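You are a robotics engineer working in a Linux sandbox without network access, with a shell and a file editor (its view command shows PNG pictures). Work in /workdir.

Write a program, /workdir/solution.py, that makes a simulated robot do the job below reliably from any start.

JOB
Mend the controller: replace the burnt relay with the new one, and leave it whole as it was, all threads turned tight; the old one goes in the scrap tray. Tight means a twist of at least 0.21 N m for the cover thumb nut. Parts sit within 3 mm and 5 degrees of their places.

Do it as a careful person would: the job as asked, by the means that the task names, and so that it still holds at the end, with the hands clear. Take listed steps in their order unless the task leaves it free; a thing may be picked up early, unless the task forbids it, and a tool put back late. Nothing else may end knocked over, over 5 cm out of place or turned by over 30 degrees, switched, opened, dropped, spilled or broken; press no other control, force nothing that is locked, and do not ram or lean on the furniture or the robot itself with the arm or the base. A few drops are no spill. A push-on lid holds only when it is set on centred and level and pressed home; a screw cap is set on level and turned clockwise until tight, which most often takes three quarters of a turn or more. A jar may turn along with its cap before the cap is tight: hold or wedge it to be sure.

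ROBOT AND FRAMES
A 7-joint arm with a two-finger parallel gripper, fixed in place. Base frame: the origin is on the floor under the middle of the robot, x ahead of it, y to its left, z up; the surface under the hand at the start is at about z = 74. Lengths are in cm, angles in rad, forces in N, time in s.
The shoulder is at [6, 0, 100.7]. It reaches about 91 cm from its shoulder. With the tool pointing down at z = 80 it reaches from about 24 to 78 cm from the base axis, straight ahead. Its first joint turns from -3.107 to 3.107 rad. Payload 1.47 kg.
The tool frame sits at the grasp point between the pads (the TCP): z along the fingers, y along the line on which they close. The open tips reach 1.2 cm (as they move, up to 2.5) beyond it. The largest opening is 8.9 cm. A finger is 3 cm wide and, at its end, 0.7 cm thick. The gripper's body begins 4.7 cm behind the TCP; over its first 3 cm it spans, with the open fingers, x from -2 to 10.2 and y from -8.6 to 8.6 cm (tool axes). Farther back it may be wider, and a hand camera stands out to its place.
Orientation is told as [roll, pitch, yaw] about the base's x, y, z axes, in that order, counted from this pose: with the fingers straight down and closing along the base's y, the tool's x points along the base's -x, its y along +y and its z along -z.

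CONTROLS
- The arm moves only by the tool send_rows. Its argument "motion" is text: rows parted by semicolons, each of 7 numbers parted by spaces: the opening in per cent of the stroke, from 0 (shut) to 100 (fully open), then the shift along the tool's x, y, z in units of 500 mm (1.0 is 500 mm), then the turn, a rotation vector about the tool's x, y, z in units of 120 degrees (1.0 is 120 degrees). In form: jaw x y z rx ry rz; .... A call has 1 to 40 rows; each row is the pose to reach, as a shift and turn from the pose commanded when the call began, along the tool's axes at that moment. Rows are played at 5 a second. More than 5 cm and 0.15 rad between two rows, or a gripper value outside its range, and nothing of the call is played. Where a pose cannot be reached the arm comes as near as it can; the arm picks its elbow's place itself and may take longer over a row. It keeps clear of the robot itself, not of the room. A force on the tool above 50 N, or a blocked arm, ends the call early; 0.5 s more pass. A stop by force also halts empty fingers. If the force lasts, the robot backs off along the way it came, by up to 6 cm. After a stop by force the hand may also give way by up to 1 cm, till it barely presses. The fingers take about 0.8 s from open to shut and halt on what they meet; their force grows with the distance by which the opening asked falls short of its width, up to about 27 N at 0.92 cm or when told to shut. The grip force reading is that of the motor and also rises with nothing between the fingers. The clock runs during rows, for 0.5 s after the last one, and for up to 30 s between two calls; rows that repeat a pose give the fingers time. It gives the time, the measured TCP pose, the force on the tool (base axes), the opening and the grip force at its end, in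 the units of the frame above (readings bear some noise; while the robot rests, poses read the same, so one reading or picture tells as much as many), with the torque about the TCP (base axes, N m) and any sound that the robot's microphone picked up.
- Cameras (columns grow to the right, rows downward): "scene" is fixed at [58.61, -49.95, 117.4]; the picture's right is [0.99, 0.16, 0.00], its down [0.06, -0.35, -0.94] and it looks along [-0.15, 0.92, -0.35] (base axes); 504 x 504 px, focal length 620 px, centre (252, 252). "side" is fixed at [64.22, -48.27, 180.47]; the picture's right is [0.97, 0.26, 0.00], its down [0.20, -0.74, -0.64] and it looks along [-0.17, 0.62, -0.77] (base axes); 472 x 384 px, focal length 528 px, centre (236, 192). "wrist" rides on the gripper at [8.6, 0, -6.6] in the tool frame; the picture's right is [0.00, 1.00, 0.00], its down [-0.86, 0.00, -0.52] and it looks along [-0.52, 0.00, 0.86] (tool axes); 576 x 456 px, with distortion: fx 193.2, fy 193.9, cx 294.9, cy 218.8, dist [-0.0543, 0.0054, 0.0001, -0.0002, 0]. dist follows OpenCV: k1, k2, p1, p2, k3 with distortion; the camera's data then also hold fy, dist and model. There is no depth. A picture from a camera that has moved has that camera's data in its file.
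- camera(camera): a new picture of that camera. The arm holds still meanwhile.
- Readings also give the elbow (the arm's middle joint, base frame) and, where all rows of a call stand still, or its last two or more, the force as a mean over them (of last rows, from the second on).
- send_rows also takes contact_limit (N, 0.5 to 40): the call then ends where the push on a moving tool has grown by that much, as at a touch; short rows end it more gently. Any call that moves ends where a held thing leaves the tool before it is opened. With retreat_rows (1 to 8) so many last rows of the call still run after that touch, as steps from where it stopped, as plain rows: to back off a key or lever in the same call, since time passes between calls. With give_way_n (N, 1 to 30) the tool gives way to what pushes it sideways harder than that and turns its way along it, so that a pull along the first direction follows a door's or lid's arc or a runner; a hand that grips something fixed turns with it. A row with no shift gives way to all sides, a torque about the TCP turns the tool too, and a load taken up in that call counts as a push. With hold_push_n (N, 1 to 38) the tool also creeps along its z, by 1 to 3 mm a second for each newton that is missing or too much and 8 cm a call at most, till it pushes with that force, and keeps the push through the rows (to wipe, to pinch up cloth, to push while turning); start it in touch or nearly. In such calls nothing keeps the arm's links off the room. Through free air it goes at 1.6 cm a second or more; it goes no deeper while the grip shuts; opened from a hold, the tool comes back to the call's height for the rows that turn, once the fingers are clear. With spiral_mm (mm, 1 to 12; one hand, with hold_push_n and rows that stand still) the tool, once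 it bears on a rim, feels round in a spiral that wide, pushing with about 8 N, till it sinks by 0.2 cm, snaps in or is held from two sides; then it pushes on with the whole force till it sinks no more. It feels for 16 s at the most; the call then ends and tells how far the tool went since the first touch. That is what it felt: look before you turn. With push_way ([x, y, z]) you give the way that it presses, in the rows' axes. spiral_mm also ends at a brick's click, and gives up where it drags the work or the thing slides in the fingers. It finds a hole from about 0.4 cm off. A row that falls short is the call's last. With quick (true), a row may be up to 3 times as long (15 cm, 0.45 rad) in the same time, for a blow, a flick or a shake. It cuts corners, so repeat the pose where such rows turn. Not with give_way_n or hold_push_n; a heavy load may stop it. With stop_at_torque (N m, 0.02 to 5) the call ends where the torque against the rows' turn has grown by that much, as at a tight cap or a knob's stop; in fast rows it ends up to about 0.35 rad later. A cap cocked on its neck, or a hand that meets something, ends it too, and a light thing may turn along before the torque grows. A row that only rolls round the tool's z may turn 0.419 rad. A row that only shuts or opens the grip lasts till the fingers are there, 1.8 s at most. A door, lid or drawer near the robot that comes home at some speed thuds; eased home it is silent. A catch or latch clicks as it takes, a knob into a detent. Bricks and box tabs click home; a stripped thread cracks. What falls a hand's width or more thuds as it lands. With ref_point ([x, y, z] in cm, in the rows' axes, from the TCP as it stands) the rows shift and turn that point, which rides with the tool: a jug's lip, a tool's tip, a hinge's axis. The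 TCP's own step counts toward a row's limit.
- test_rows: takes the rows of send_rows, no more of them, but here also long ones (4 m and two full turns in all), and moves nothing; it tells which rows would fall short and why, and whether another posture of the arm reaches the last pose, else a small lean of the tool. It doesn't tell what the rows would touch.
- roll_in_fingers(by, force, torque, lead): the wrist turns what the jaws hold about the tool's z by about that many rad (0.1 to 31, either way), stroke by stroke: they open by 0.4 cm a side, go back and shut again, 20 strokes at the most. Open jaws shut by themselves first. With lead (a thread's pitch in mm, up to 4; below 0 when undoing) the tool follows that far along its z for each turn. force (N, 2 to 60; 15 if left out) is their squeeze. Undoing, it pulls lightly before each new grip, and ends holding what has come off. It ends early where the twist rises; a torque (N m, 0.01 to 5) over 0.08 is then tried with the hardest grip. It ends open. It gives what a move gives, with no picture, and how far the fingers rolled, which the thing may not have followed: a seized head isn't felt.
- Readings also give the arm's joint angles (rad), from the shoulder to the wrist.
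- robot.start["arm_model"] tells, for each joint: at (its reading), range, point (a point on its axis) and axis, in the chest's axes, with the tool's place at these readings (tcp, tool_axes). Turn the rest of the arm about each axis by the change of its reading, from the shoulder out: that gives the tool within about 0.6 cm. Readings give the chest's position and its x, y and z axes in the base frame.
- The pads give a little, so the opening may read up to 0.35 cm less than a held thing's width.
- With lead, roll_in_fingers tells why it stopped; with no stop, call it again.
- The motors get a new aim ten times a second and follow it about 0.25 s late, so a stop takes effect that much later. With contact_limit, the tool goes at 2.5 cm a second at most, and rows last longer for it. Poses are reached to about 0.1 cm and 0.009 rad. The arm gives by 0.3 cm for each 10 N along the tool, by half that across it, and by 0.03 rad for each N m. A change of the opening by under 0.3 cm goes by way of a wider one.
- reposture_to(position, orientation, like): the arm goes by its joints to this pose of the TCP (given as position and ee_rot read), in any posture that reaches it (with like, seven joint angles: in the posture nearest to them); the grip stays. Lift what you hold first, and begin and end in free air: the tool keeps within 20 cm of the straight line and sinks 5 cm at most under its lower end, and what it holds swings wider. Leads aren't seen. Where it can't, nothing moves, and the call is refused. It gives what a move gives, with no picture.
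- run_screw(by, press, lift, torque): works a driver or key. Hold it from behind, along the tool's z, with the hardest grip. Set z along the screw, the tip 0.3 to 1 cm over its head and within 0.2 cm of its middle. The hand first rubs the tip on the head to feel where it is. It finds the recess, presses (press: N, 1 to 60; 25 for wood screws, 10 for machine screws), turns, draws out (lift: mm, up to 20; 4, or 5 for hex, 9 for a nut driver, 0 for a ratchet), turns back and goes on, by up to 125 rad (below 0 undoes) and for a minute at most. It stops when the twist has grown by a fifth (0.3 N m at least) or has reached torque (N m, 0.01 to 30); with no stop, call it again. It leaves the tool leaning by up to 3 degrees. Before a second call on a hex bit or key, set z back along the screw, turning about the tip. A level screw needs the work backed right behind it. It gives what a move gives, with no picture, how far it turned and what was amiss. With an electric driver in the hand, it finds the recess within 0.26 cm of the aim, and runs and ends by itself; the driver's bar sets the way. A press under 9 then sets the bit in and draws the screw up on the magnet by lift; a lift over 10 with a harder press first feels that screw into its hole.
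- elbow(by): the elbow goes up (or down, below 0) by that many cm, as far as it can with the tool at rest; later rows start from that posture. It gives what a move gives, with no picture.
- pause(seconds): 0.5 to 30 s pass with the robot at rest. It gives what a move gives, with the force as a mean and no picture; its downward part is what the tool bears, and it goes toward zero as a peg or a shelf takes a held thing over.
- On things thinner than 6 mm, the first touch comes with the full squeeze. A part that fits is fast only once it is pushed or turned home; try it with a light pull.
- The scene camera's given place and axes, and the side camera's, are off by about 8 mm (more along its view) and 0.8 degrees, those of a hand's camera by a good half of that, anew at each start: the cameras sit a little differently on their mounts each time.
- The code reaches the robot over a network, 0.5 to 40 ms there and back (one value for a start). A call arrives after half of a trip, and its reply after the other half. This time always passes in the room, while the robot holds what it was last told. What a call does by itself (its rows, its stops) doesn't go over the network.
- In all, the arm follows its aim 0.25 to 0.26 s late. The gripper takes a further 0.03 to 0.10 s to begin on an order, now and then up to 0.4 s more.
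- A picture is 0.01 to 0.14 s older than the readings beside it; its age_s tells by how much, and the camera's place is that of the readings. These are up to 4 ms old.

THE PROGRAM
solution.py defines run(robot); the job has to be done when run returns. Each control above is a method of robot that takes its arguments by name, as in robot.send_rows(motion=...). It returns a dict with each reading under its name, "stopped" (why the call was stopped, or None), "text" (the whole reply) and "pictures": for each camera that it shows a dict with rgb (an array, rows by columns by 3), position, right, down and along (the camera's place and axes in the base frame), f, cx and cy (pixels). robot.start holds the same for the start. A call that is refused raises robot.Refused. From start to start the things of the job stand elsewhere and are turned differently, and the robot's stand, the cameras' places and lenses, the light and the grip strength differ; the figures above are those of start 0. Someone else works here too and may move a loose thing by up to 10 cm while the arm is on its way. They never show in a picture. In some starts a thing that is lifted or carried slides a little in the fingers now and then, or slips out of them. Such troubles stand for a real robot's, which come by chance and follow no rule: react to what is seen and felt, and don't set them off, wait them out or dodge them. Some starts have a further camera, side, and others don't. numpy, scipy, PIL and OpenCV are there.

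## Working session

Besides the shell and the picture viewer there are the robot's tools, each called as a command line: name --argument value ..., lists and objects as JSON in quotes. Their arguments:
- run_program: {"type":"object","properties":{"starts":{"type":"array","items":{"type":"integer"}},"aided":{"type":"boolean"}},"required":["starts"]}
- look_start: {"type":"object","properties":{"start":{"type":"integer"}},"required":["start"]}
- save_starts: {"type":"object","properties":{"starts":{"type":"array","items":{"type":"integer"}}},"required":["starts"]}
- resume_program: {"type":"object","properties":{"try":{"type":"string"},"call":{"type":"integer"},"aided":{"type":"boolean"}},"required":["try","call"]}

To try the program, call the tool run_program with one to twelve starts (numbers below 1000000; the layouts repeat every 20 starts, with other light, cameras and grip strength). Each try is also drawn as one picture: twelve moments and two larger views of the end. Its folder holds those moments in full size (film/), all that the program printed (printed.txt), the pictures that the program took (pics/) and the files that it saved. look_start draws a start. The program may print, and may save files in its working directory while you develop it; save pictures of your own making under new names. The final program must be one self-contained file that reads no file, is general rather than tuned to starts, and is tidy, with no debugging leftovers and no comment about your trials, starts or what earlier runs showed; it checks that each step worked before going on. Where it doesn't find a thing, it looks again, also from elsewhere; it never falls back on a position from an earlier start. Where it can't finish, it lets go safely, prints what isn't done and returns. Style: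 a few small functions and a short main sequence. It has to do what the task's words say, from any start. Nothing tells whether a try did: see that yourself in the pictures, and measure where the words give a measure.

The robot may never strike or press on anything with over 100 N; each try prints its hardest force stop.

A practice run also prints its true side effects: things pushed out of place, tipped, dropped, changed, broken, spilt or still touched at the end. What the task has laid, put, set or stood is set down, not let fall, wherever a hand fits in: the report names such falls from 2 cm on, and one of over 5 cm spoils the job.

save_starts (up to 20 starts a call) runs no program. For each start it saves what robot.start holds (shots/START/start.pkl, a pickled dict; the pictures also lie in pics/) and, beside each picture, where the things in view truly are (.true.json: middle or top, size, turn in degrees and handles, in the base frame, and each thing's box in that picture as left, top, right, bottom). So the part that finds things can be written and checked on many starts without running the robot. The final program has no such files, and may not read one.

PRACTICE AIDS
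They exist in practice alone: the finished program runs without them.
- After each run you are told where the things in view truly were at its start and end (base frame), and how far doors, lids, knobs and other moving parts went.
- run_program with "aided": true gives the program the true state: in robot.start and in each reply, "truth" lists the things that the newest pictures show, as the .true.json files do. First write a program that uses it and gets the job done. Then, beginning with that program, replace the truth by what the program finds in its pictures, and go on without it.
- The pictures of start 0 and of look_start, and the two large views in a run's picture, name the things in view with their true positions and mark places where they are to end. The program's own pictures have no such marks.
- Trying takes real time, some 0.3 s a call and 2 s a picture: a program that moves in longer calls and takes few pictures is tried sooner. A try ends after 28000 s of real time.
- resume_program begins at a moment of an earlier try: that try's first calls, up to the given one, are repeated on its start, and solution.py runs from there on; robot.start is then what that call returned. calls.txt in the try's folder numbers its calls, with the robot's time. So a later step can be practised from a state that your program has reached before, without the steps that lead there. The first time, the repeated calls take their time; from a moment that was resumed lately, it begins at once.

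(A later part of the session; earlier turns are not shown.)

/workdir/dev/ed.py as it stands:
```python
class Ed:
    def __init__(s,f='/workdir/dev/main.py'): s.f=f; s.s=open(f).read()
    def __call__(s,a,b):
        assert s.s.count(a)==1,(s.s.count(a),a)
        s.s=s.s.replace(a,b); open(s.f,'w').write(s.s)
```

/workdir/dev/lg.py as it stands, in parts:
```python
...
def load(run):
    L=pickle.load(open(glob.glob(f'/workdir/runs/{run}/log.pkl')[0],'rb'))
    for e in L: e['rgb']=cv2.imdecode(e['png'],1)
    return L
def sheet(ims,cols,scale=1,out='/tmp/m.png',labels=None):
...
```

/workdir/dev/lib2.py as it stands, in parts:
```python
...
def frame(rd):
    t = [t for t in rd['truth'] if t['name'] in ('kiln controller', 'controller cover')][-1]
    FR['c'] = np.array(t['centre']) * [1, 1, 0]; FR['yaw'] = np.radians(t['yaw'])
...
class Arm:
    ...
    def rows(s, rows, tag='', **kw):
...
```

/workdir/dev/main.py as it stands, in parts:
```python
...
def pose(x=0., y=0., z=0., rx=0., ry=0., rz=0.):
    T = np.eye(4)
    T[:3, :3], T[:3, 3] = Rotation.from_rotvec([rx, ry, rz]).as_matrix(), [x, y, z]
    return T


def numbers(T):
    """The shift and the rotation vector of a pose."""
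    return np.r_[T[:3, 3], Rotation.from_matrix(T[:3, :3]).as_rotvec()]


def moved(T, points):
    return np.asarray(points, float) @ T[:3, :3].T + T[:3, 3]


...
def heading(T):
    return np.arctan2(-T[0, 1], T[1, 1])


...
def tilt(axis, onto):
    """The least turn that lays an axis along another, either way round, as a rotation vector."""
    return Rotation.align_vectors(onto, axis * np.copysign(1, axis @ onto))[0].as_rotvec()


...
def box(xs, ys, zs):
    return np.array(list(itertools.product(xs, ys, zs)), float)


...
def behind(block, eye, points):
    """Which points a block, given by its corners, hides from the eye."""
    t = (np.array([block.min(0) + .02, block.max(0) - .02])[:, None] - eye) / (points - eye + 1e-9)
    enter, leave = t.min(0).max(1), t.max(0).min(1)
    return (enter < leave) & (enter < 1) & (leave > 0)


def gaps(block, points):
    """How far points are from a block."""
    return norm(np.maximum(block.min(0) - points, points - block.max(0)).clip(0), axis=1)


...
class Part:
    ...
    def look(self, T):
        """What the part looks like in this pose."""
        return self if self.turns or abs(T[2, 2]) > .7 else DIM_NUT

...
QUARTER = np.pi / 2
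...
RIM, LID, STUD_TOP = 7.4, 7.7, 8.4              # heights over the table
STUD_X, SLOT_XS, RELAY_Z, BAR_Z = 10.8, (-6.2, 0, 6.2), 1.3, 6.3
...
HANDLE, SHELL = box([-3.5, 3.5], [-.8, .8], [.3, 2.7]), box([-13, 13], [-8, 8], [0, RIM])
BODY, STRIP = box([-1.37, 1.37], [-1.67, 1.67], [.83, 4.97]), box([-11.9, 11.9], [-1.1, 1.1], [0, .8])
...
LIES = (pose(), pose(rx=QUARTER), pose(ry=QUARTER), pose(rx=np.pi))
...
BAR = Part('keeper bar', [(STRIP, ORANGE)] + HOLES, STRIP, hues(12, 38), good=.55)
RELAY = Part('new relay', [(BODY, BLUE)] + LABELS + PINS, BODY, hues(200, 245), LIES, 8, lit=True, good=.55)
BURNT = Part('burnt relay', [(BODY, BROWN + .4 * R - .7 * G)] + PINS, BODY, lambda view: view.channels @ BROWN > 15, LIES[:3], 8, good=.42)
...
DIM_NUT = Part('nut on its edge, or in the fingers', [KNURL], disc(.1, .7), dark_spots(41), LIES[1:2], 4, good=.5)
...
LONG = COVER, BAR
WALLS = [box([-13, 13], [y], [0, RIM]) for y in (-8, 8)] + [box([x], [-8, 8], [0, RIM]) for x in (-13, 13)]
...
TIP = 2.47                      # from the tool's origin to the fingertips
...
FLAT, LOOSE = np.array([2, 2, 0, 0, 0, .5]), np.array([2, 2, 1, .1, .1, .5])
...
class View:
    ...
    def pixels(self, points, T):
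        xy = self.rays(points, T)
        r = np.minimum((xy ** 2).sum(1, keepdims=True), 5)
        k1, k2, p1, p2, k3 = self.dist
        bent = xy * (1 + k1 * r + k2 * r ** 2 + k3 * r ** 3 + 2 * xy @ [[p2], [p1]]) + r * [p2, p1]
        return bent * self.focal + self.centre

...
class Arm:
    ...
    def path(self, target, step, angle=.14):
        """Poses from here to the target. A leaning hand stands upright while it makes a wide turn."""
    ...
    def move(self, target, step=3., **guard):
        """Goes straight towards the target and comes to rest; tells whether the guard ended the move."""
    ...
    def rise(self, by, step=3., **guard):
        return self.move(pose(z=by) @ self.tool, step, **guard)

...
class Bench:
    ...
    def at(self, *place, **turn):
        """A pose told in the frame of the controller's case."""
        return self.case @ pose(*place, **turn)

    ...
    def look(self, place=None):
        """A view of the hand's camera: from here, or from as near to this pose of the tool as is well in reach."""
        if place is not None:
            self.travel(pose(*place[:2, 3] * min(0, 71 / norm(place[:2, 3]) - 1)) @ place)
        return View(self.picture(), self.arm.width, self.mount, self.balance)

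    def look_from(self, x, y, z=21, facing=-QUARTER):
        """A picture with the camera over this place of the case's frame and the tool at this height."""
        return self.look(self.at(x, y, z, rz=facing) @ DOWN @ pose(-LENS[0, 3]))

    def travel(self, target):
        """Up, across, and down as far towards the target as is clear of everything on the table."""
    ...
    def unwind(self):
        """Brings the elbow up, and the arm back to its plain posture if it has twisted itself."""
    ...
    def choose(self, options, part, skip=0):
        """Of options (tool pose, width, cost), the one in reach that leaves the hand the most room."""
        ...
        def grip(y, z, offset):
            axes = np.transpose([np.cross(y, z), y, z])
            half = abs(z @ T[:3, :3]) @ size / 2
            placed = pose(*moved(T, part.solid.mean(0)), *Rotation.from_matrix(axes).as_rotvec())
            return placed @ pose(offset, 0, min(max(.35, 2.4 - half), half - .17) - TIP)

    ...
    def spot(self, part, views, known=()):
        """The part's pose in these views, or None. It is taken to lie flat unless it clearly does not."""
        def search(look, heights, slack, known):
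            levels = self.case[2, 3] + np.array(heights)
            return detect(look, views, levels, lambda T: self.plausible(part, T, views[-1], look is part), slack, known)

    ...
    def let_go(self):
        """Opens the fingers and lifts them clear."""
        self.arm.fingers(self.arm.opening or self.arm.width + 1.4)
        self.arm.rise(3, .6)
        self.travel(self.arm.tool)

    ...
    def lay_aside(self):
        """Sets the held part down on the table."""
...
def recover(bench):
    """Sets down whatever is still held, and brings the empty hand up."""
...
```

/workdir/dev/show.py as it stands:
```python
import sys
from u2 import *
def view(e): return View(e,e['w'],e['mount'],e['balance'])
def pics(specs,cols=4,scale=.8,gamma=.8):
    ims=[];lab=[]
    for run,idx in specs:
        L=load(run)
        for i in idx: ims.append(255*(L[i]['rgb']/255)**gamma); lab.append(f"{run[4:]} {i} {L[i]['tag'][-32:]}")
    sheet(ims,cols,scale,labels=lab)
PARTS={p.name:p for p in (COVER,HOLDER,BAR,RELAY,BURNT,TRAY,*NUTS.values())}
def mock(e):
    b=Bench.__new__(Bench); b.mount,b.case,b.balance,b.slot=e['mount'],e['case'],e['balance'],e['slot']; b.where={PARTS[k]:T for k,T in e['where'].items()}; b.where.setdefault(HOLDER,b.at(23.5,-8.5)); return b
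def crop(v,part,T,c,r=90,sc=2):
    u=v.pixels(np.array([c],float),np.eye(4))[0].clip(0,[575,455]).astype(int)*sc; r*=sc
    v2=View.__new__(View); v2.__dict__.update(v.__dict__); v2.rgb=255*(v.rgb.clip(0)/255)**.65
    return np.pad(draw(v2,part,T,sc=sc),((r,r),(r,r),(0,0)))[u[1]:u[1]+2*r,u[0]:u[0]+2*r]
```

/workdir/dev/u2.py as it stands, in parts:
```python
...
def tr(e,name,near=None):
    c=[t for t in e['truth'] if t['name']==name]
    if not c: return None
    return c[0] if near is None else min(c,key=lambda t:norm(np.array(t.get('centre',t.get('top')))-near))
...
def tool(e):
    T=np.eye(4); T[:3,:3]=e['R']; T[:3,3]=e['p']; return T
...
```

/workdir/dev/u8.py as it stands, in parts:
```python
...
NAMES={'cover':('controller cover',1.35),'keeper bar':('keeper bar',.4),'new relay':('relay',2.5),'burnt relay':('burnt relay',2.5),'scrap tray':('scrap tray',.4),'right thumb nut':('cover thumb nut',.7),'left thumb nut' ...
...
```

```bash
cd /workdir/dev; export OMP_NUM_THREADS=1; cat > a.py <<'E'
from show import *
ims=[]
for run,idx in (('015_start17',(30,31)),('015_start12',None)):
    L=load(run)
    if idx is None: idx=[i for i,e in enumerate(L) if e['tag'].startswith('plug_in>measure_case')][:2]
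    for i in idx:
        e=L[i]; v=view(e)
        for z in (3,):
            g=np.mgrid[9:-9:-.025,-14:14:.025]; P=np.c_[g[1].ravel(),g[0].ravel(),np.full(g[0].size,z)]
            uv=v.pixels(P,e['case']).reshape(*g[0].shape,2)
            im=255*(cv2.remap(v.rgb,np.float32(uv),None,cv2.INTER_CUBIC).clip(0)/255)**.6
            for x in range(-12,13,2):
                for y in range(-8,9,2): cv2.circle(im,(int((x+14)*40),int((9-y)*40)),2,(0,255,0),-1)
            ims.append(im); print(moved(inv(e['case']),v.pose[:3,3]))
sheet(ims,2,.7)
E
python a.py
```

```text
[-5.734 -0.72  22.898]
[-0.574  2.565 23.146]
[-6.291 -0.516 23.443]
[-0.36   3.184 23.579]
```

View /tmp/m.png

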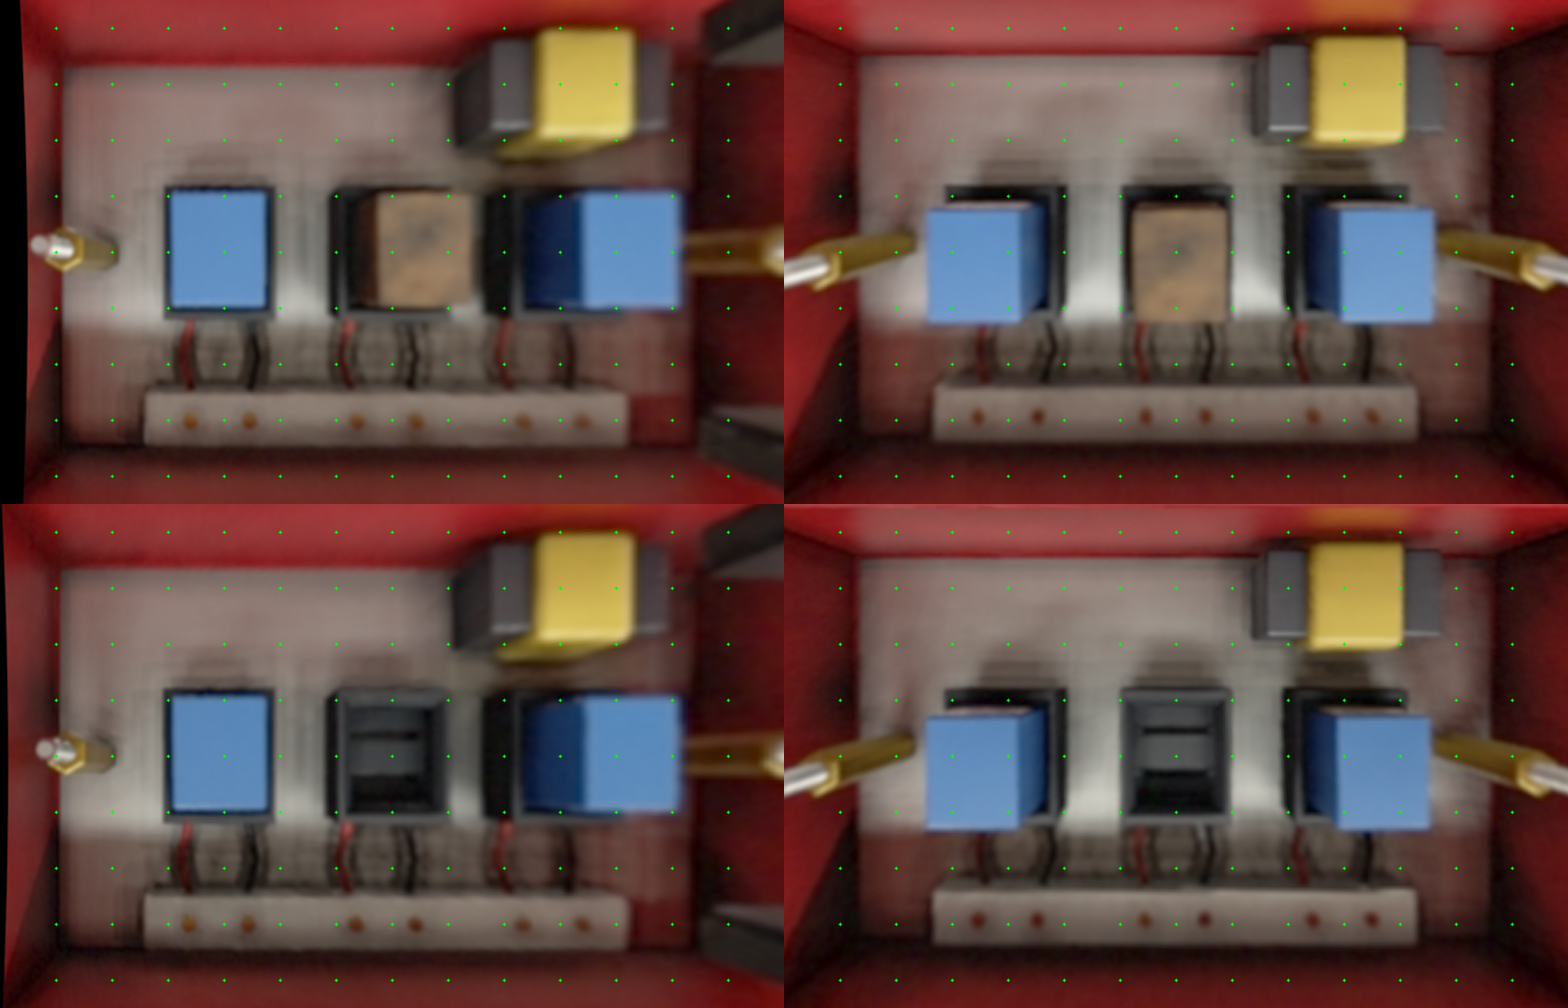

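```bash
cd /workdir/dev; export OMP_NUM_THREADS=1; cat > u9.py <<'E'
# true in-hand pose at every has_slid picture vs the estimate before it
from show import *
from u8 import NAMES
import os,re
def items(runs):
    for run in runs:
        L=load(run); first=None
        for i,e in enumerate(L):
            if 'has_slid' not in e['tag'] or not e['part']: continue
            tn,h=NAMES[e['part']]; Tt=tool(e); est=Tt@e['held']; c=moved(est,[0,0,h]); t=tr(e,tn,c)
            if not t: continue
            d=Tt[:3,:3].T@(np.array(t['centre'])+[0,0,e['case'][2,3]-74]-c)
            yield run,i,e,d,t,np.degrees(np.arccos(est[2,2].clip(-1,1)))
if __name__=='__main__':
    n=0
    for run,i,e,d,t,tl in items(sys.argv[1:]):
        n+=1
        if norm(d)>.3 or abs(t['tilt']-tl)>3: print(run,i,e['part'],d.round(2),'tilt true',t['tilt'],'est',round(tl))
    print(n)
E
python u9.py $(ls ../runs | grep -E '^01[345]_')
```

```text
013_start0 46 new relay [ 0.03 -0.    0.48] tilt true 0 est 0
013_start0 67 cover [0.   0.01 0.52] tilt true 0 est 0
013_start3 35 burnt relay [ 0.04 -0.04 -0.34] tilt true 0 est 0
013_start5 17 left thumb nut [-0.46 -0.09  0.32] tilt true 1 est 0
013_start5 18 left thumb nut [-0.43 -0.04  0.36] tilt true 1 est 0
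013_start7 17 left thumb nut [ 0.17 -0.02 -0.19] tilt true 8 est 0
014_start18 21 right thumb nut [ 0.3   0.08 -0.31] tilt true 0 est 0
014_start18 28 left thumb nut [ 0.19 -0.01 -0.25] tilt true 0 est 0
014_start18 62 burnt relay [ 0.6  -0.13  0.18] tilt true 40 est 84
014_start18 64 burnt relay [ 0.59 -0.05  0.23] tilt true 40 est 84
014_start18 65 burnt relay [ 0.58 -0.09  0.26] tilt true 39 est 84
014_start18 66 burnt relay [ 1.17 -0.04  0.18] tilt true 54 est 84
014_start18 67 burnt relay [ 0.59 -0.08  0.76] tilt true 46 est 84
014_start18 68 burnt relay [ 0.58 -0.1   0.73] tilt true 46 est 84
014_start18 69 burnt relay [ 0.56 -0.08  0.76] tilt true 46 est 84
014_start18 70 burnt relay [ 0.55 -0.05  0.76] tilt true 46 est 84
014_start18 71 burnt relay [ 1.16  0.01 -0.01] tilt true 48 est 84
014_start18 72 burnt relay [ 0.89 -0.06  0.37] tilt true 51 est 84
014_start18 73 burnt relay [ 0.6  -0.14  0.69] tilt true 45 est 84
014_start18 74 burnt relay [ 0.62 -0.09  0.77] tilt true 45 est 84
014_start18 75 burnt relay [ 0.99 -0.08  0.37] tilt true 45 est 90
014_start18 76 burnt relay [ 1.02 -0.11  0.35] tilt true 45 est 90
014_start18 77 burnt relay [ 0.72 -0.1   0.43] tilt true 42 est 90
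014_start18 78 burnt relay [ 0.79 -0.11  0.55] tilt true 41 est 90
014_start18 79 burnt relay [ 0.8  -0.08  0.56] tilt true 41 est 90
014_start18 80 burnt relay [ 0.78 -0.08  0.54] tilt true 41 est 90
014_start8 23 right thumb nut [ 0.31  0.01 -0.42] tilt true 0 est 0
014_start8 24 right thumb nut [ 0.38  0.04 -0.38] tilt true 0 est 0
014_start8 31 left thumb nut [ 0.29  0.06 -0.33] tilt true 0 est 0
014_start8 32 left thumb nut [ 0.33  0.01 -0.36] tilt true 0 est 0
014_start8 55 burnt relay [0.04 0.2  0.45] tilt true 78 est 0
014_start8 57 burnt relay [0.05 0.2  0.46] tilt true 78 est 0
014_start8 58 burnt relay [ 1.17  0.37 -1.31] tilt true 106 est 0
014_start8 59 burnt relay [ 1.12  0.38 -1.37] tilt true 106 est 0
015_start10 33 burnt relay [ 0.16 -0.06 -0.23] tilt true 7 est 0
015_start10 35 burnt relay [ 0.11 -0.03 -0.16] tilt true 7 est 0
015_start12 57 burnt relay [ 0.08 -0.05 -0.14] tilt true 7 est 0
015_start12 59 burnt relay [ 0.14 -0.03 -0.09] tilt true 6 est 0
015_start14 33 burnt relay [ 0.12  0.04 -0.07] tilt true 8 est 0
015_start14 35 burnt relay [ 0.12  0.03 -0.08] tilt true 8 est 0
015_start15 16 left thumb nut [ 0.17 -0.06  0.25] tilt true 0 est 0
015_start15 17 left thumb nut [ 0.2  -0.01 -0.27] tilt true 0 est 0
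015_start15 34 burnt relay [ 0.16 -0.05 -0.3 ] tilt true 6 est 0
015_start15 36 burnt relay [ 0.17 -0.06 -0.29] tilt true 5 est 0
015_start16 39 burnt relay [ 0.28 -0.01 -0.18] tilt true 4 est 0
015_start16 41 burnt relay [ 0.24 -0.02 -0.2 ] tilt true 4 est 0
015_start18 33 burnt relay [ 0.06  0.02 -0.04] tilt true 6 est 0
015_start18 35 burnt relay [-0.   -0.   -0.03] tilt true 6 est 0
015_start18 36 burnt relay [ 0.31  0.06 -0.34] tilt true 8 est 0
015_start19 96 keeper bar [ 0.09 -0.06  0.03] tilt true 175 est 0
015_start19 105 burnt relay [ 0.24 -0.   -0.3 ] tilt true 1 est 0
015_start19 107 burnt relay [ 0.24 -0.01 -0.3 ] tilt true 1 est 0
015_start19 125 keeper bar [ 0.   -0.02  0.3 ] tilt true 179 est 0
015_start19 126 keeper bar [0.02 0.05 0.02] tilt true 179 est 0
015_start5 20 cover [-0.01  0.    0.92] tilt true 0 est 0
015_start5 34 burnt relay [ 0.12 -0.02 -0.21] tilt true 5 est 0
015_start5 36 burnt relay [ 0.13 -0.03 -0.25] tilt true 5 est 0
015_start5 61 cover [-0.09  0.    0.44] tilt true 0 est 0
015_start6 16 left thumb nut [-0.12 -0.05  0.3 ] tilt true 0 est 0
015_start6 34 burnt relay [ 0.06  0.02 -0.09] tilt true 5 est 0
015_start6 36 burnt relay [ 0.03  0.04 -0.02] tilt true 5 est 0
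015_start6 38 burnt relay [ 0.09 -0.01 -0.04] tilt true 11 est 0
015_start6 46 burnt relay [ 0.06  0.03 -0.11] tilt true 4 est 0
015_start6 48 burnt relay [ 0.06  0.04 -0.12] tilt true 4 est 0
015_start8 33 burnt relay [ 0.43  0.04 -0.88] tilt true 18 est 0
015_start8 35 burnt relay [ 0.36  0.05 -0.92] tilt true 18 est 0
343
```

```bash
cd /workdir/runs; awk '/===== take_off .*keeper/{f=1} /===== scrap/{f=0} f' 015_start19/trace.txt | grep -vE 'None none|PIC|test_rows|free_place' | awk '$1>415' | grep -vE 'look_from>look>travel>move.*w 2.2' | cut -c1-200 | head -40
```

```text
  415.5    take>grasp>settle   [-1.6  -0.3   8.87  0.17  0.01  0.  ] F [-0.5, 0.0, -0.3] Mz 0.0 w 3.83 q [ 0.56 -0.34  0.56 -1.4 ] 
  417.8    take>grasp>fingers   [-1.57 -0.41  9.04  0.16  0.   -0.  ] F [-3.8, -3.6, 5.2] Mz -0.16 w 2.35 q [ 0.56 -0.34  0.59 -1.4 ] 
  417.8 * grasp keeper bar held [ 1.44  0.   -2.85 -0.01  0.02 -3.14] cpu 35.3
  419.9    take>lift>rise>move  {'contact_limit': 30} [-1.59 -0.29 11.36  0.17  0.    0.  ] F [0.0, -0.1, -1.0] Mz -0.05 w 2.28 q [ 0.6  -0.29  0.64 -1.44] 
  421.2     elbow {'by': 20} [-1.59 -0.3  11.34  0.17  0.    0.  ] F [0.4, 0.6, 0.3] Mz 0.01 w 2.28 q [ 0.23 -0.09  0.61 -1.57] ['out of reach, approached as far as the arm can: row 1']
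  422.4    take>grasp>find>look_from>look>travel>rise>move   [-1.59 -0.34 12.69  0.17  0.    0.  ] F [0.2, 0.3, -0.1] Mz -0.01 w 2.28 q [ 0.24 -0.08  0.65 -1.58] 
  491.6    take>grasp>find>look_from>look>travel>move   [ 8.6   2.97 20.97  0.01  0.   -0.  ] F [1.6, 0.5, 0.5] Mz -0.04 w 2.17 q [-0.15  0.07  1.18 -1.84] 
  497.6    take>grasp>find>look_from>look>travel>move   [ 8.48 -7.95 20.98 -0.01 -0.    0.  ] F [0.4, -0.5, -0.2] Mz 0.01 w 2.17 q [-0.16  0.01  1.07 -1.85] 
  503.0    take>grasp>find>look_from>look>travel>move   [-7.26 -8.09 20.96  0.    0.   -0.  ] F [-0.1, -0.1, -0.7] Mz -0.03 w 2.17 q [ 0.02  0.    1.04 -1.52] 
  510.0    take>grasp>find>look_from>look>travel>move   [24.75 -7.75 21.15 -0.   -0.   -0.  ] F [0.0, -0.1, 0.7] Mz 0.02 w 2.17 q [-0.23  0.07  1.13 -2.18] 
  514.3    take>grasp>find>look_from>look>travel>move   [31.9  -0.8  20.97 -0.   -0.   -0.  ] F [0.0, 0.0, -0.8] Mz 0.02 w 2.17 q [-0.26  0.16  1.33 -2.25] 
  520.1    take>grasp>find>look_from>look>travel>move   [-16.14   2.62  21.34   0.     0.    -0.  ] F [-1.0, -0.3, -1.0] Mz 0.02 w 2.17 q [-0.03  0.02  1.18 -1.38] 
  521.2    take>grasp>find>look_from>look>travel>move   [-18.55   2.76  21.34   0.     0.     0.  ] F [-0.3, 0.2, -0.7] Mz -0.02 w 2.17 q [-0.01  0.01  1.19 -1.34] 
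  527.3    take>grasp>find>look_from>look>travel>move   [-27.28  -7.83  21.     0.     0.     0.  ] F [1.0, 0.7, -0.6] Mz 0.04 w 2.17 q [ 0.09 -0.01  1.08 -1.11] 
  533.8    take>grasp>find>look_from>look>travel>move   [22.57 -9.27 21.13  0.   -0.    0.  ] F [-0.6, 0.1, -0.8] Mz 0.02 w 2.17 q [-0.44  0.11  1.11 -2.19] 
  536.4    take>grasp>find>look_from>look>travel>move   [ 42.35 -10.    21.01   0.    -0.     0.  ] F [1.3, -1.1, 0.3] Mz -0.01 w 2.17 q [-0.42  0.27  1.34 -2.52] 
  536.4 !! find the keeper bar is not to be seen
  536.4 !! grasp the keeper bar is not to be seen
  539.3     elbow {'by': 20} [ 42.4  -10.04  21.04   0.    -0.     0.  ] F [0.4, -0.3, -0.9] Mz 0.0 w 2.17 q [-0.22  0.14  1.32 -2.46] ['out of reach, approached as far as the arm can: row 1']
  543.9    take>grasp>find>look_from>look>travel>move   [ 0.03 -5.48 20.96  0.   -0.   -1.57] F [-0.6, -0.8, -0.4] Mz -0.01 w 2.17 q [-0.1   0.01  1.07 -0.1 ] 
  549.4    take>grasp>find>look_from>look>travel>move   [  0.05 -16.51  21.08  -0.01  -0.01  -1.57] F [0.1, -0.9, -0.6] Mz -0.01 w 2.17 q [-0.09 -0.03  1.05 -0.1 ] 
  554.7    take>grasp>find>look_from>look>travel>move   [-15.88 -16.62  21.25   0.     0.01  -1.57] F [1.1, -0.4, 0.3] Mz -0.05 w 2.17 q [0.11 0.03 1.04 0.27] 
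  564.9    take>grasp>find>look_from>look>travel>move   [ 15.71 -16.55  20.69   0.     0.    -1.57] F [0.6, -0.2, -0.2] Mz -0.03 w 2.17 q [-0.33 -0.04  1.03 -0.46] 
  571.1    take>grasp>find>look_from>look>travel>move   [26.19 -5.45 21.08 -0.   -0.   -1.57] F [-0.3, 0.2, -1.1] Mz 0.01 w 2.17 q [-0.39  0.16  1.19 -0.67] 
  579.7    take>grasp>find>look_from>look>travel>move   [-22.37  -5.82  21.14  -0.01   0.    -1.57] F [0.0, -0.7, -0.2] Mz 0.0 w 2.17 q [0.03 0.   1.09 0.35] 
  581.0    take>grasp>find>look_from>look>travel>move   [-27.03  -5.75  21.18  -0.01   0.    -1.57] F [-0.5, 0.3, -1.1] Mz 0.02 w 2.17 q [-0.01  0.01  1.11  0.42] 
  588.6    take>grasp>find>look_from>look>travel>move   [-36.1  -16.6   20.9    0.    -0.    -1.57] F [0.1, 0.3, 0.3] Mz 0.03 w 2.17 q [ 0.13 -0.01  1.07  0.7 ] 
  599.6    take>grasp>find>look_from>look>travel>move   [ 13.75 -16.76  21.14   0.01  -0.    -1.57] F [0.3, -0.7, -1.1] Mz -0.03 w 2.17 q [-0.53 -0.1   1.04 -0.37] 
  602.4    take>grasp>find>look_from>look>travel>move   [ 35.95 -16.63  21.1    0.01   0.    -1.57] F [-0.3, 0.9, -0.3] Mz 0.02 w 2.17 q [-0.73  0.27  1.15 -1.  ] 
  608.1    take>grasp>find>look_from>look>travel>move   [ 8.72  3.05 20.93 -0.    0.   -0.  ] F [-0.3, 0.0, -1.1] Mz -0.01 w 2.17 q [-0.31  0.14  1.2  -1.89] 
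  615.1    take>grasp>find>look_from>look>travel>move   [ 8.67 -8.08 21.07  0.    0.   -0.  ] F [0.9, 0.6, -0.4] Mz -0.02 w 2.17 q [-0.33  0.03  1.06 -1.87] 
  620.2    take>grasp>find>look_from>look>travel>move   [-7.53 -7.95 20.94 -0.   -0.   -0.  ] F [0.0, -0.9, -0.6] Mz 0.01 w 2.17 q [-0.14 -0.    1.05 -1.51] 
  629.2    take>grasp>find>look_from>look>travel>move   [24.62 -8.02 21.08 -0.   -0.   -0.  ] F [-0.1, 0.2, -1.3] Mz -0.01 w 2.17 q [-0.47  0.15  1.13 -2.24] 
  634.8    take>grasp>find>look_from>look>travel>move   [32.02 -0.71 21.2   0.   -0.   -0.  ] F [0.1, -0.1, 0.0] Mz 0.01 w 2.17 q [-0.44  0.29  1.36 -2.31] 
  641.6    take>grasp>find>look_from>look>travel>move   [-15.96   2.79  21.02  -0.    -0.    -0.  ] F [0.1, 0.1, -0.7] Mz 0.02 w 2.17 q [-0.28  0.12  1.18 -1.45] 
  642.8    take>grasp>find>look_from>look>travel>move   [-18.49   2.98  21.15   0.     0.    -0.  ] F [-0.4, 0.3, 0.3] Mz -0.02 w 2.17 q [-0.26  0.12  1.19 -1.41] 
  648.7    take>grasp>find>look_from>look>travel>move   [-27.29  -8.    21.    -0.     0.     0.  ] F [0.9, 0.0, -1.4] Mz 0.0 w 2.17 q [-0.16  0.04  1.09 -1.15] 
  656.1    take>grasp>find>look_from>look>travel>move   [22.71 -9.47 20.95  0.    0.    0.  ] F [1.2, 0.9, -0.3] Mz 0.02 w 2.17 q [-0.67  0.18  1.11 -2.25] 
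  658.6    take>grasp>find>look_from>look>travel>move   [42.61 -9.89 21.04  0.    0.    0.  ] F [0.4, -0.2, -0.9] Mz 0.01 w 2.17 q [-0.58  0.39  1.37 -2.58] 
  658.6 !! find the keeper bar is not to be seen
```

```bash
cd /workdir/runs; awk '/===== take_off .*keeper/{f=1} /===== scrap/{f=0} f' 015_start19/trace.txt | grep -E '\* |!!|left the|=====|lift|fingers' | grep -vE 'None none|free_place' | awk '$1>660' | cut -c1-200 | head -20; cd ../dev; export OMP_NUM_THREADS=1; cat > a.py <<'E'
from show import *
L=load('015_start19'); ims=[]; lab=[]
last=None
for i,e in enumerate(L):
    t=tr(e,'keeper bar')
    if t and e['t']>330:
        k=(t['tilt']//20,round(t['centre'][2]/3))
        if k!=last: print(i,e['t'],e['tag'][-30:],e['w'],t['tilt'],t['yaw'],moved(inv(e['case']),t['centre']).round(1))
        last=k
pics([('015_start19',[26,27,28,32,96,123,124])],cols=4,scale=.7)
E
python a.py
```

```text
  768.9 * spot keeper bar [36.15 -6.37  0.    0.    0.    1.59] ERR [ 62.18   1.88 -17.6 ] yaw -87.9 tilt 0/8 cpu 0.1
  786.2 !! find the keeper bar is not to be seen
  786.2 !! grasp the keeper bar is not to be seen
  813.6 * spot keeper bar [-25.68  -5.14   0.     0.     0.     2.78] ERR [-0.16 -0.07 -0.3 ] yaw 0.6 tilt 0/180 cpu 5.6
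  824.3 * spot keeper bar [-25.43  -5.05   0.23  -0.03  -0.19   2.77] ERR [ 0.07 -0.04 -0.07] yaw 0.3 tilt 8/180 cpu 5.2
  824.3 * find keeper bar [-25.43  -5.05   0.23  -0.03  -0.19   2.77] ERR [ 0.07 -0.04 -0.07] yaw 0.3 tilt 8/180 cpu 25.6
  839.4    take>grasp>fingers   [-27.02  -4.81   3.15   0.13  -0.02  -0.36] F [-0.3, 0.0, 0.3] Mz 0.0 w 2.21 q [-0.25  0.04  0.53 -0.76] 
  839.4 * grasp keeper bar held [ 1.57  0.   -2.93 -0.    0.   -3.14] cpu 25.7
  841.5    take>lift>rise>move  {'contact_limit': 30} [-27.02  -4.86   5.68   0.13  -0.02  -0.36] F [0.2, -0.2, -0.8] Mz -0.02 w 2.21 q [-0.26  0.02  0.59 -0.76] 
  849.0 * has_slid False [0.6  0.64] keeper bar held [ 1.58  0.04 -3.02 -0.02 -0.   -3.14] ERR [-0.1  -0.11 -0.05] yaw 0.4 tilt 0/175 cpu 1.4
  857.4 * lower 0.05 cpu 0.0
  858.5    lay_aside>put>release>let_go>fingers   [-30.5  -13.4    3.05   0.01   0.01   3.14] F [0.2, 0.0, -0.7] Mz 0.01 w 3.59 q [-0.51  0.37  0.62  1.87] 
  863.5 * confirm True keeper bar [-31.91 -13.46   0.     0.    -0.    -0.01] ERR [0.06 0.01 0.  ] yaw -0.2 tilt 0/180 cpu 0.1
28 334.6 nd>measure_case>look_from>look 2.97 0 -45.0 [0.  0.  6.7]
38 425.9 take>grasp>find>look_from>look 2.28 9 -135.0 [-0.  -7.  18.8]
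91 804.6 take>grasp>find>look_from>look 5.0 180 -66.0 [-25.5  -5.1   0.7]
96 849.0 _aside>put>carry>has_slid>look 2.22 175 135.0 [-32.  -13.6  10.1]
97 863.5 take_off>confirm>look 3.59 180 135.0 [-32.  -13.5   0.4]
125 1026.0 _back>seat>carry>has_slid>look 2.2 179 135.0 [0.2 0.  9.8]
127 1046.7 put_back>confirm>look 3.62 180 135.0 [-0.1  0.   6.7]
```

View /tmp/m.png

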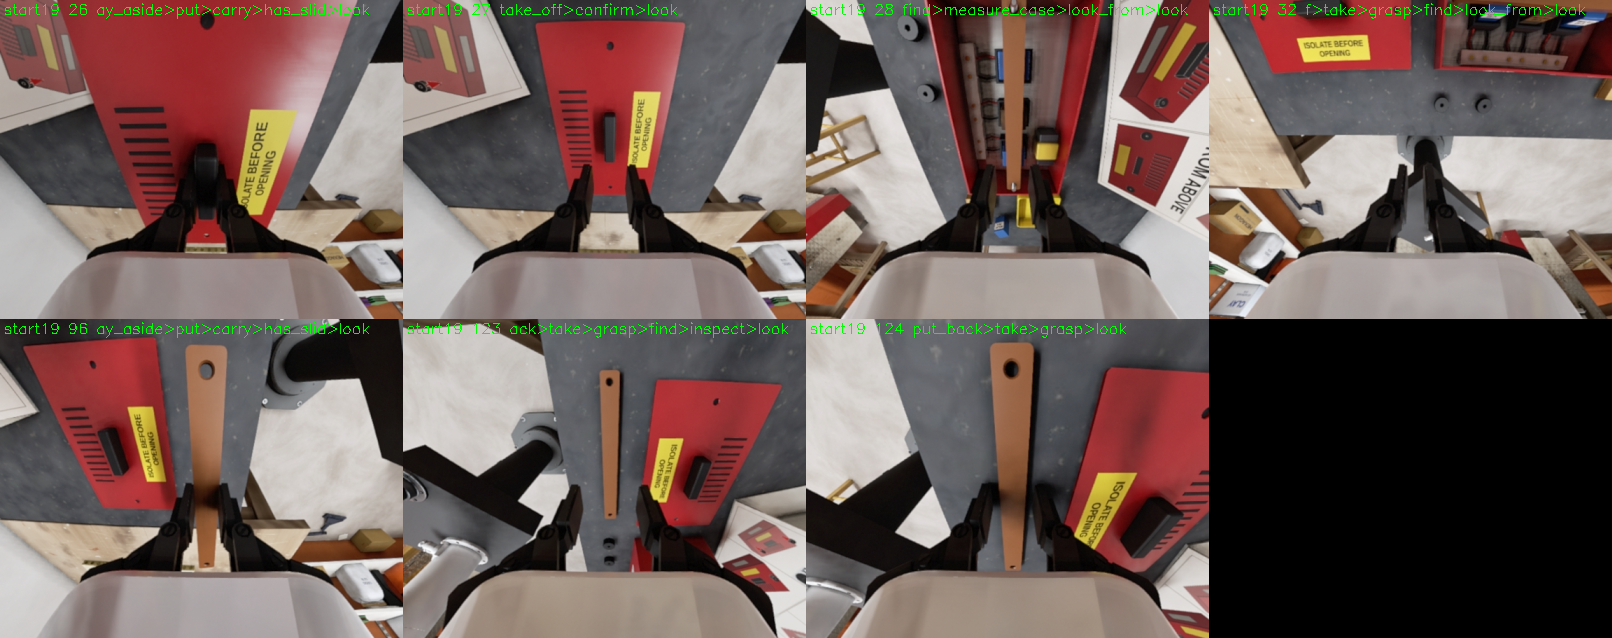

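```bash
cd /workdir/dev; cp main.py main_v3.py; python - <<'E'
from ed import Ed; sub=Ed()
# reach test over half a turn
sub("""        rows = [numbers(inv(self.tool) @ T) for T in self.path(target, 30, 1)[1:]]
        return abs""","""        rows = [numbers(inv(self.tool) @ T) for T in self.path(target, 30, 1)[1:]]
        for before, row in zip(rows, rows[1:]):
            if before[3:] @ row[3:] < -2:       # the turn has passed half a circle
                row[3:] *= 1 - 2 * np.pi / norm(row[3:])
        return abs""")
# fixtures
sub("""BACKDROP = [""","""FIXTURES = [box([3, 8.7], [3.7, 7.2], [0, 4.8]), box([-8.6, 8.6], [-6.8, -4.9], [0, 2.7])]   # transformer, terminals
FIXTURES += [box([x - 1.9, x + 1.9], [-2.3, 2.3], [0, 3]) for x in SLOT_XS]
FIXTURES += [box([x - .4, x + .4], [-.4, .4], [0, STUD_TOP]) for x in (-STUD_X, STUD_X)]
BACKDROP = [""")
sub("""        blocks = [(self.case, block) for block in WALLS + BACKDROP] + self.others(part)
        hidden = behind(SHELL, eye, moved(inv(self.case) @ tool, [[0, 0, TIP]]))[0]
""","""        relays = [BODY + [x, 0, RELAY_Z] for x in SLOT_XS if x != self.slot]
        blocks = [(self.case, block) for block in WALLS + FIXTURES + relays + BACKDROP] + self.others(part)
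        hidden = any(behind(wall, eye, moved(inv(self.case) @ tool, [[0, 0, TIP]]))[0] for wall in WALLS)
""")
sub('''"""How much the hand would crowd other things in this pose, or have the case in its sight line."""''','''"""How much the hand would crowd other things in this pose, or have a wall in its sight line."""''')
# unwinding while searching
sub("""        if place is not None:
            self.travel(pose""","""        if place is not None:
            if self.arm.twisted() and not self.arm.holding:
                self.unwind()
            self.travel(pose""")
sub("""        if abs(self.arm.joints[2]) + abs(self.arm.joints[4]) > 1.2:
""","""        if self.arm.twisted():
""")
sub("""    def motion(self, rows):""","""    def twisted(self):
        return abs(self.joints[2]) + abs(self.joints[4]) > 1.2

    def motion(self, rows):""")
# in-case views
sub('''        """Two pictures of the part from close by: one from its side, then one from over its grip."""
''','''        """Two pictures of the part from close by: from its side and over its grip, or from within the case's walls."""
        if self.in_case(part):
            x, y, _ = self.middle(part, self.where[part])
            self.arm.opening = 5
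            return [self.look_from(max(x - 4, -12), .6 * y, 13, 0), self.look_from(.9 * x, min(y + 5, 7), 13)]
''')
sub("""    def others(self, part):""","""    def middle(self, part, T):
        \"\"\"The place of a part's middle in the case's frame.\"\"\"
        return moved(inv(self.case) @ T, part.solid.mean(0))

    def in_case(self, part):
        return gaps(SHELL, [self.middle(part, self.where[part])])[0] < .01 and part not in LONG

    def others(self, part):""")
sub("""        middle = moved(inv(self.case) @ T, part.solid.mean(0))
        x, y, z = middle
""","""        x, y, z = middle = self.middle(part, T)
""")
sub("""        if part not in self.fitted:
            seen, score""","""        if part not in self.fitted and not self.in_case(part):
            seen, score""")
# held is squared by the fingers
sub("""        self.held = inv(arm.tool) @ T
        x, y, z = moved(self.held, part.solid.mean(0))
        self.held[1, 3] -= y
        if part.look(T) is DIM_NUT:     # the fingers have turned it square to themselves
            self.held = pose(x, 0, z) @ LIES[1 if arm.width < 2 else 2] @ pose(z=-.7)
""","""        held = inv(arm.tool) @ T
        x, y, z = moved(held, part.solid.mean(0))
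        square = tilt(held[:3, abs(held[1, :3]).argmax()], [0, 1, 0]) * bool(part.turns)   # as the fingers have turned it
        self.held = pose(x, 0, z, *square) @ pose(-x, -y, -z) @ held
        if part.look(T) is DIM_NUT:
            self.held = pose(x, 0, z) @ LIES[1 if arm.width < 2 else 2] @ pose(z=-.7)
""")
sub("""            y = sign * T[:3, across]
            z = -T[:3, 2] * np.sign(T[2, 2]) if part in LONG else y * y[2] - [0, 0, 1]
""","""            y = sign * T[:3, across]
            z = -T[:3, 2] * np.sign(T[2, 2]) if part in LONG else y * y[2] - [0, 0, 1]
            if part is BAR:                     # too narrow for its roll to be seen
                z = T[:3, 0] * T[2, 0] - [0, 0, 1]
                y = sign * np.cross(T[:3, 0], z) / norm(z)
""")
# in-hand check
sub("""        slack = np.array([1, .1, 1, .005, .2, .02] if part.turns else [.01, .1, 1, .005, .005, .005])
        slides = box((0, -2.5, 2.5, -5, 5) if long else [0], (0, .7, 1.4), (0, -.25, .25) if part.turns else [0])
""","""        clear = long or part is RELAY           # of the dark parts only a slide along the fingers can be seen
        slack = np.array([1, .1, 1, .005, .2, .02] if clear else [.01, .1, 1, .005, .005, .005])
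        slides = box((0, -2.5, 2.5, -5, 5) if long else [0], (0, .7, 1.4), (0, -.25, .25) if clear else [0])
""")
sub("""        target = self.choose([(T @ inv(self.held), self.arm.width, 0) for T in targets], self.part)[0] @ self.held
        for _ in range(3):
            self.travel""","""        for _ in range(3):
            target = self.choose([(T @ inv(self.held), self.arm.width, 0) for T in targets], self.part)[0] @ self.held
            self.travel""")
# relays leave and enter the case by its front
sub("""            arm.rise(safe - arm.tool[2, 3], 2)
        arm.move(""","""            arm.rise(safe - arm.tool[2, 3], 2)
        ends = moved(inv(self.case), [arm.tool[:3, 3], target[:3, 3]])
        if arm.holding and self.part in (RELAY, BURNT) and sum(gaps(SHELL[:, :2], ends[:, :2]) == 0) == 1:
            for x, T in zip(ends[:, 0], (arm.tool, target)):    # the short way over the open case is by its front
                arm.move(pose(*self.at(x, -12)[:2, 3] - T[:2, 3], safe - T[2, 3]) @ T, 2.5)
        arm.move(""")
# flat levels, and the last known pose
sub("""        flat, margin = search(part, [0] if part.turns else [0, LID], FLAT,""","""        flat, margin = search(part, [0] if part.turns else [0, LID], FLAT,""")
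sub("""        sightings = (self.spot(part, [self.look_from(x, y, 21, facing)]) for facing in (-QUARTER, 0) for x, y in lookouts)
        for T in itertools.chain([last] * (part is not self.part), sightings):
""","""        known = [last] * (last is not None)
        sightings = (self.spot(part, [self.look_from(x, y, 21, facing)], known) for facing in (-QUARTER, 0) for x, y in lookouts)
        for T in itertools.chain(known * (part is not self.part), sightings):
""")
sub("""LOOKOUTS = [(-27, 3), (0, -8), (26, 3), (0, 3), (36, -8),""","""LOOKOUTS = [(-27, 3), (0, -8), (26, 3), (0, 3), (36, -8),""")
# recovery
sub('''    """Sets down whatever is still held, and brings the empty hand up."""
    if bench.arm.holding:
        bench.lay_aside()
    else:
        if bench.part is not None:
            bench.where[bench.part] = pose(*bench.arm.tool[:2, 3], bench.case[2, 3], rz=heading(bench.case))
        bench.let_go()
    bench.arm.rise(max(0, bench.case[2, 3] + 21 - bench.arm.tool[2, 3]))
''','''    """Sets down whatever is still held, on the spot if it will not go to its parking place, and brings the hand up."""
    arm = bench.arm
    for set_down in (bench.lay_aside, bench.lay_aside, lambda: arm.rise(-25, .5, contact_limit=4)):
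        if arm.holding:
            tried(bench, set_down)
    bench.let_go()
    arm.rise(max(0, bench.case[2, 3] + 21 - arm.tool[2, 3]))


def tried(bench, action):
    """Runs an action, and tells whether it went without trouble."""
    try:
        action()
        return True
    except (Retry, bench.robot.Refused) as trouble:
        print(f'Trouble: {trouble}')
        return False
''')
sub("""        try:
            bench.unwind()
            step(bench, *args)
            return True
        except (Retry, bench.robot.Refused) as trouble:
            print(f'{step.__name__}: {trouble}')
        for _ in range(3):
            try:
                recover(bench)
                break
            except (Retry, bench.robot.Refused) as trouble:
                print(f'{step.__name__}: {trouble}')
    return False
""","""        tried(bench, bench.unwind)
        if tried(bench, lambda: step(bench, *args)):
            return True
        tried(bench, lambda: recover(bench))
    return False
""")
E
python -m pyflakes main.py; grep -n "def let_go" -A6 main.py
```

```text
770:    def let_go(self):
771-        """Opens the fingers and lifts them clear."""
772-        self.arm.fingers(self.arm.opening or self.arm.width + 1.4)
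773-        self.arm.rise(3, .6)
774-        self.travel(self.arm.tool)
775-
776-    def confirm(self, part, target):
python3.13: No module named pyflakes
```

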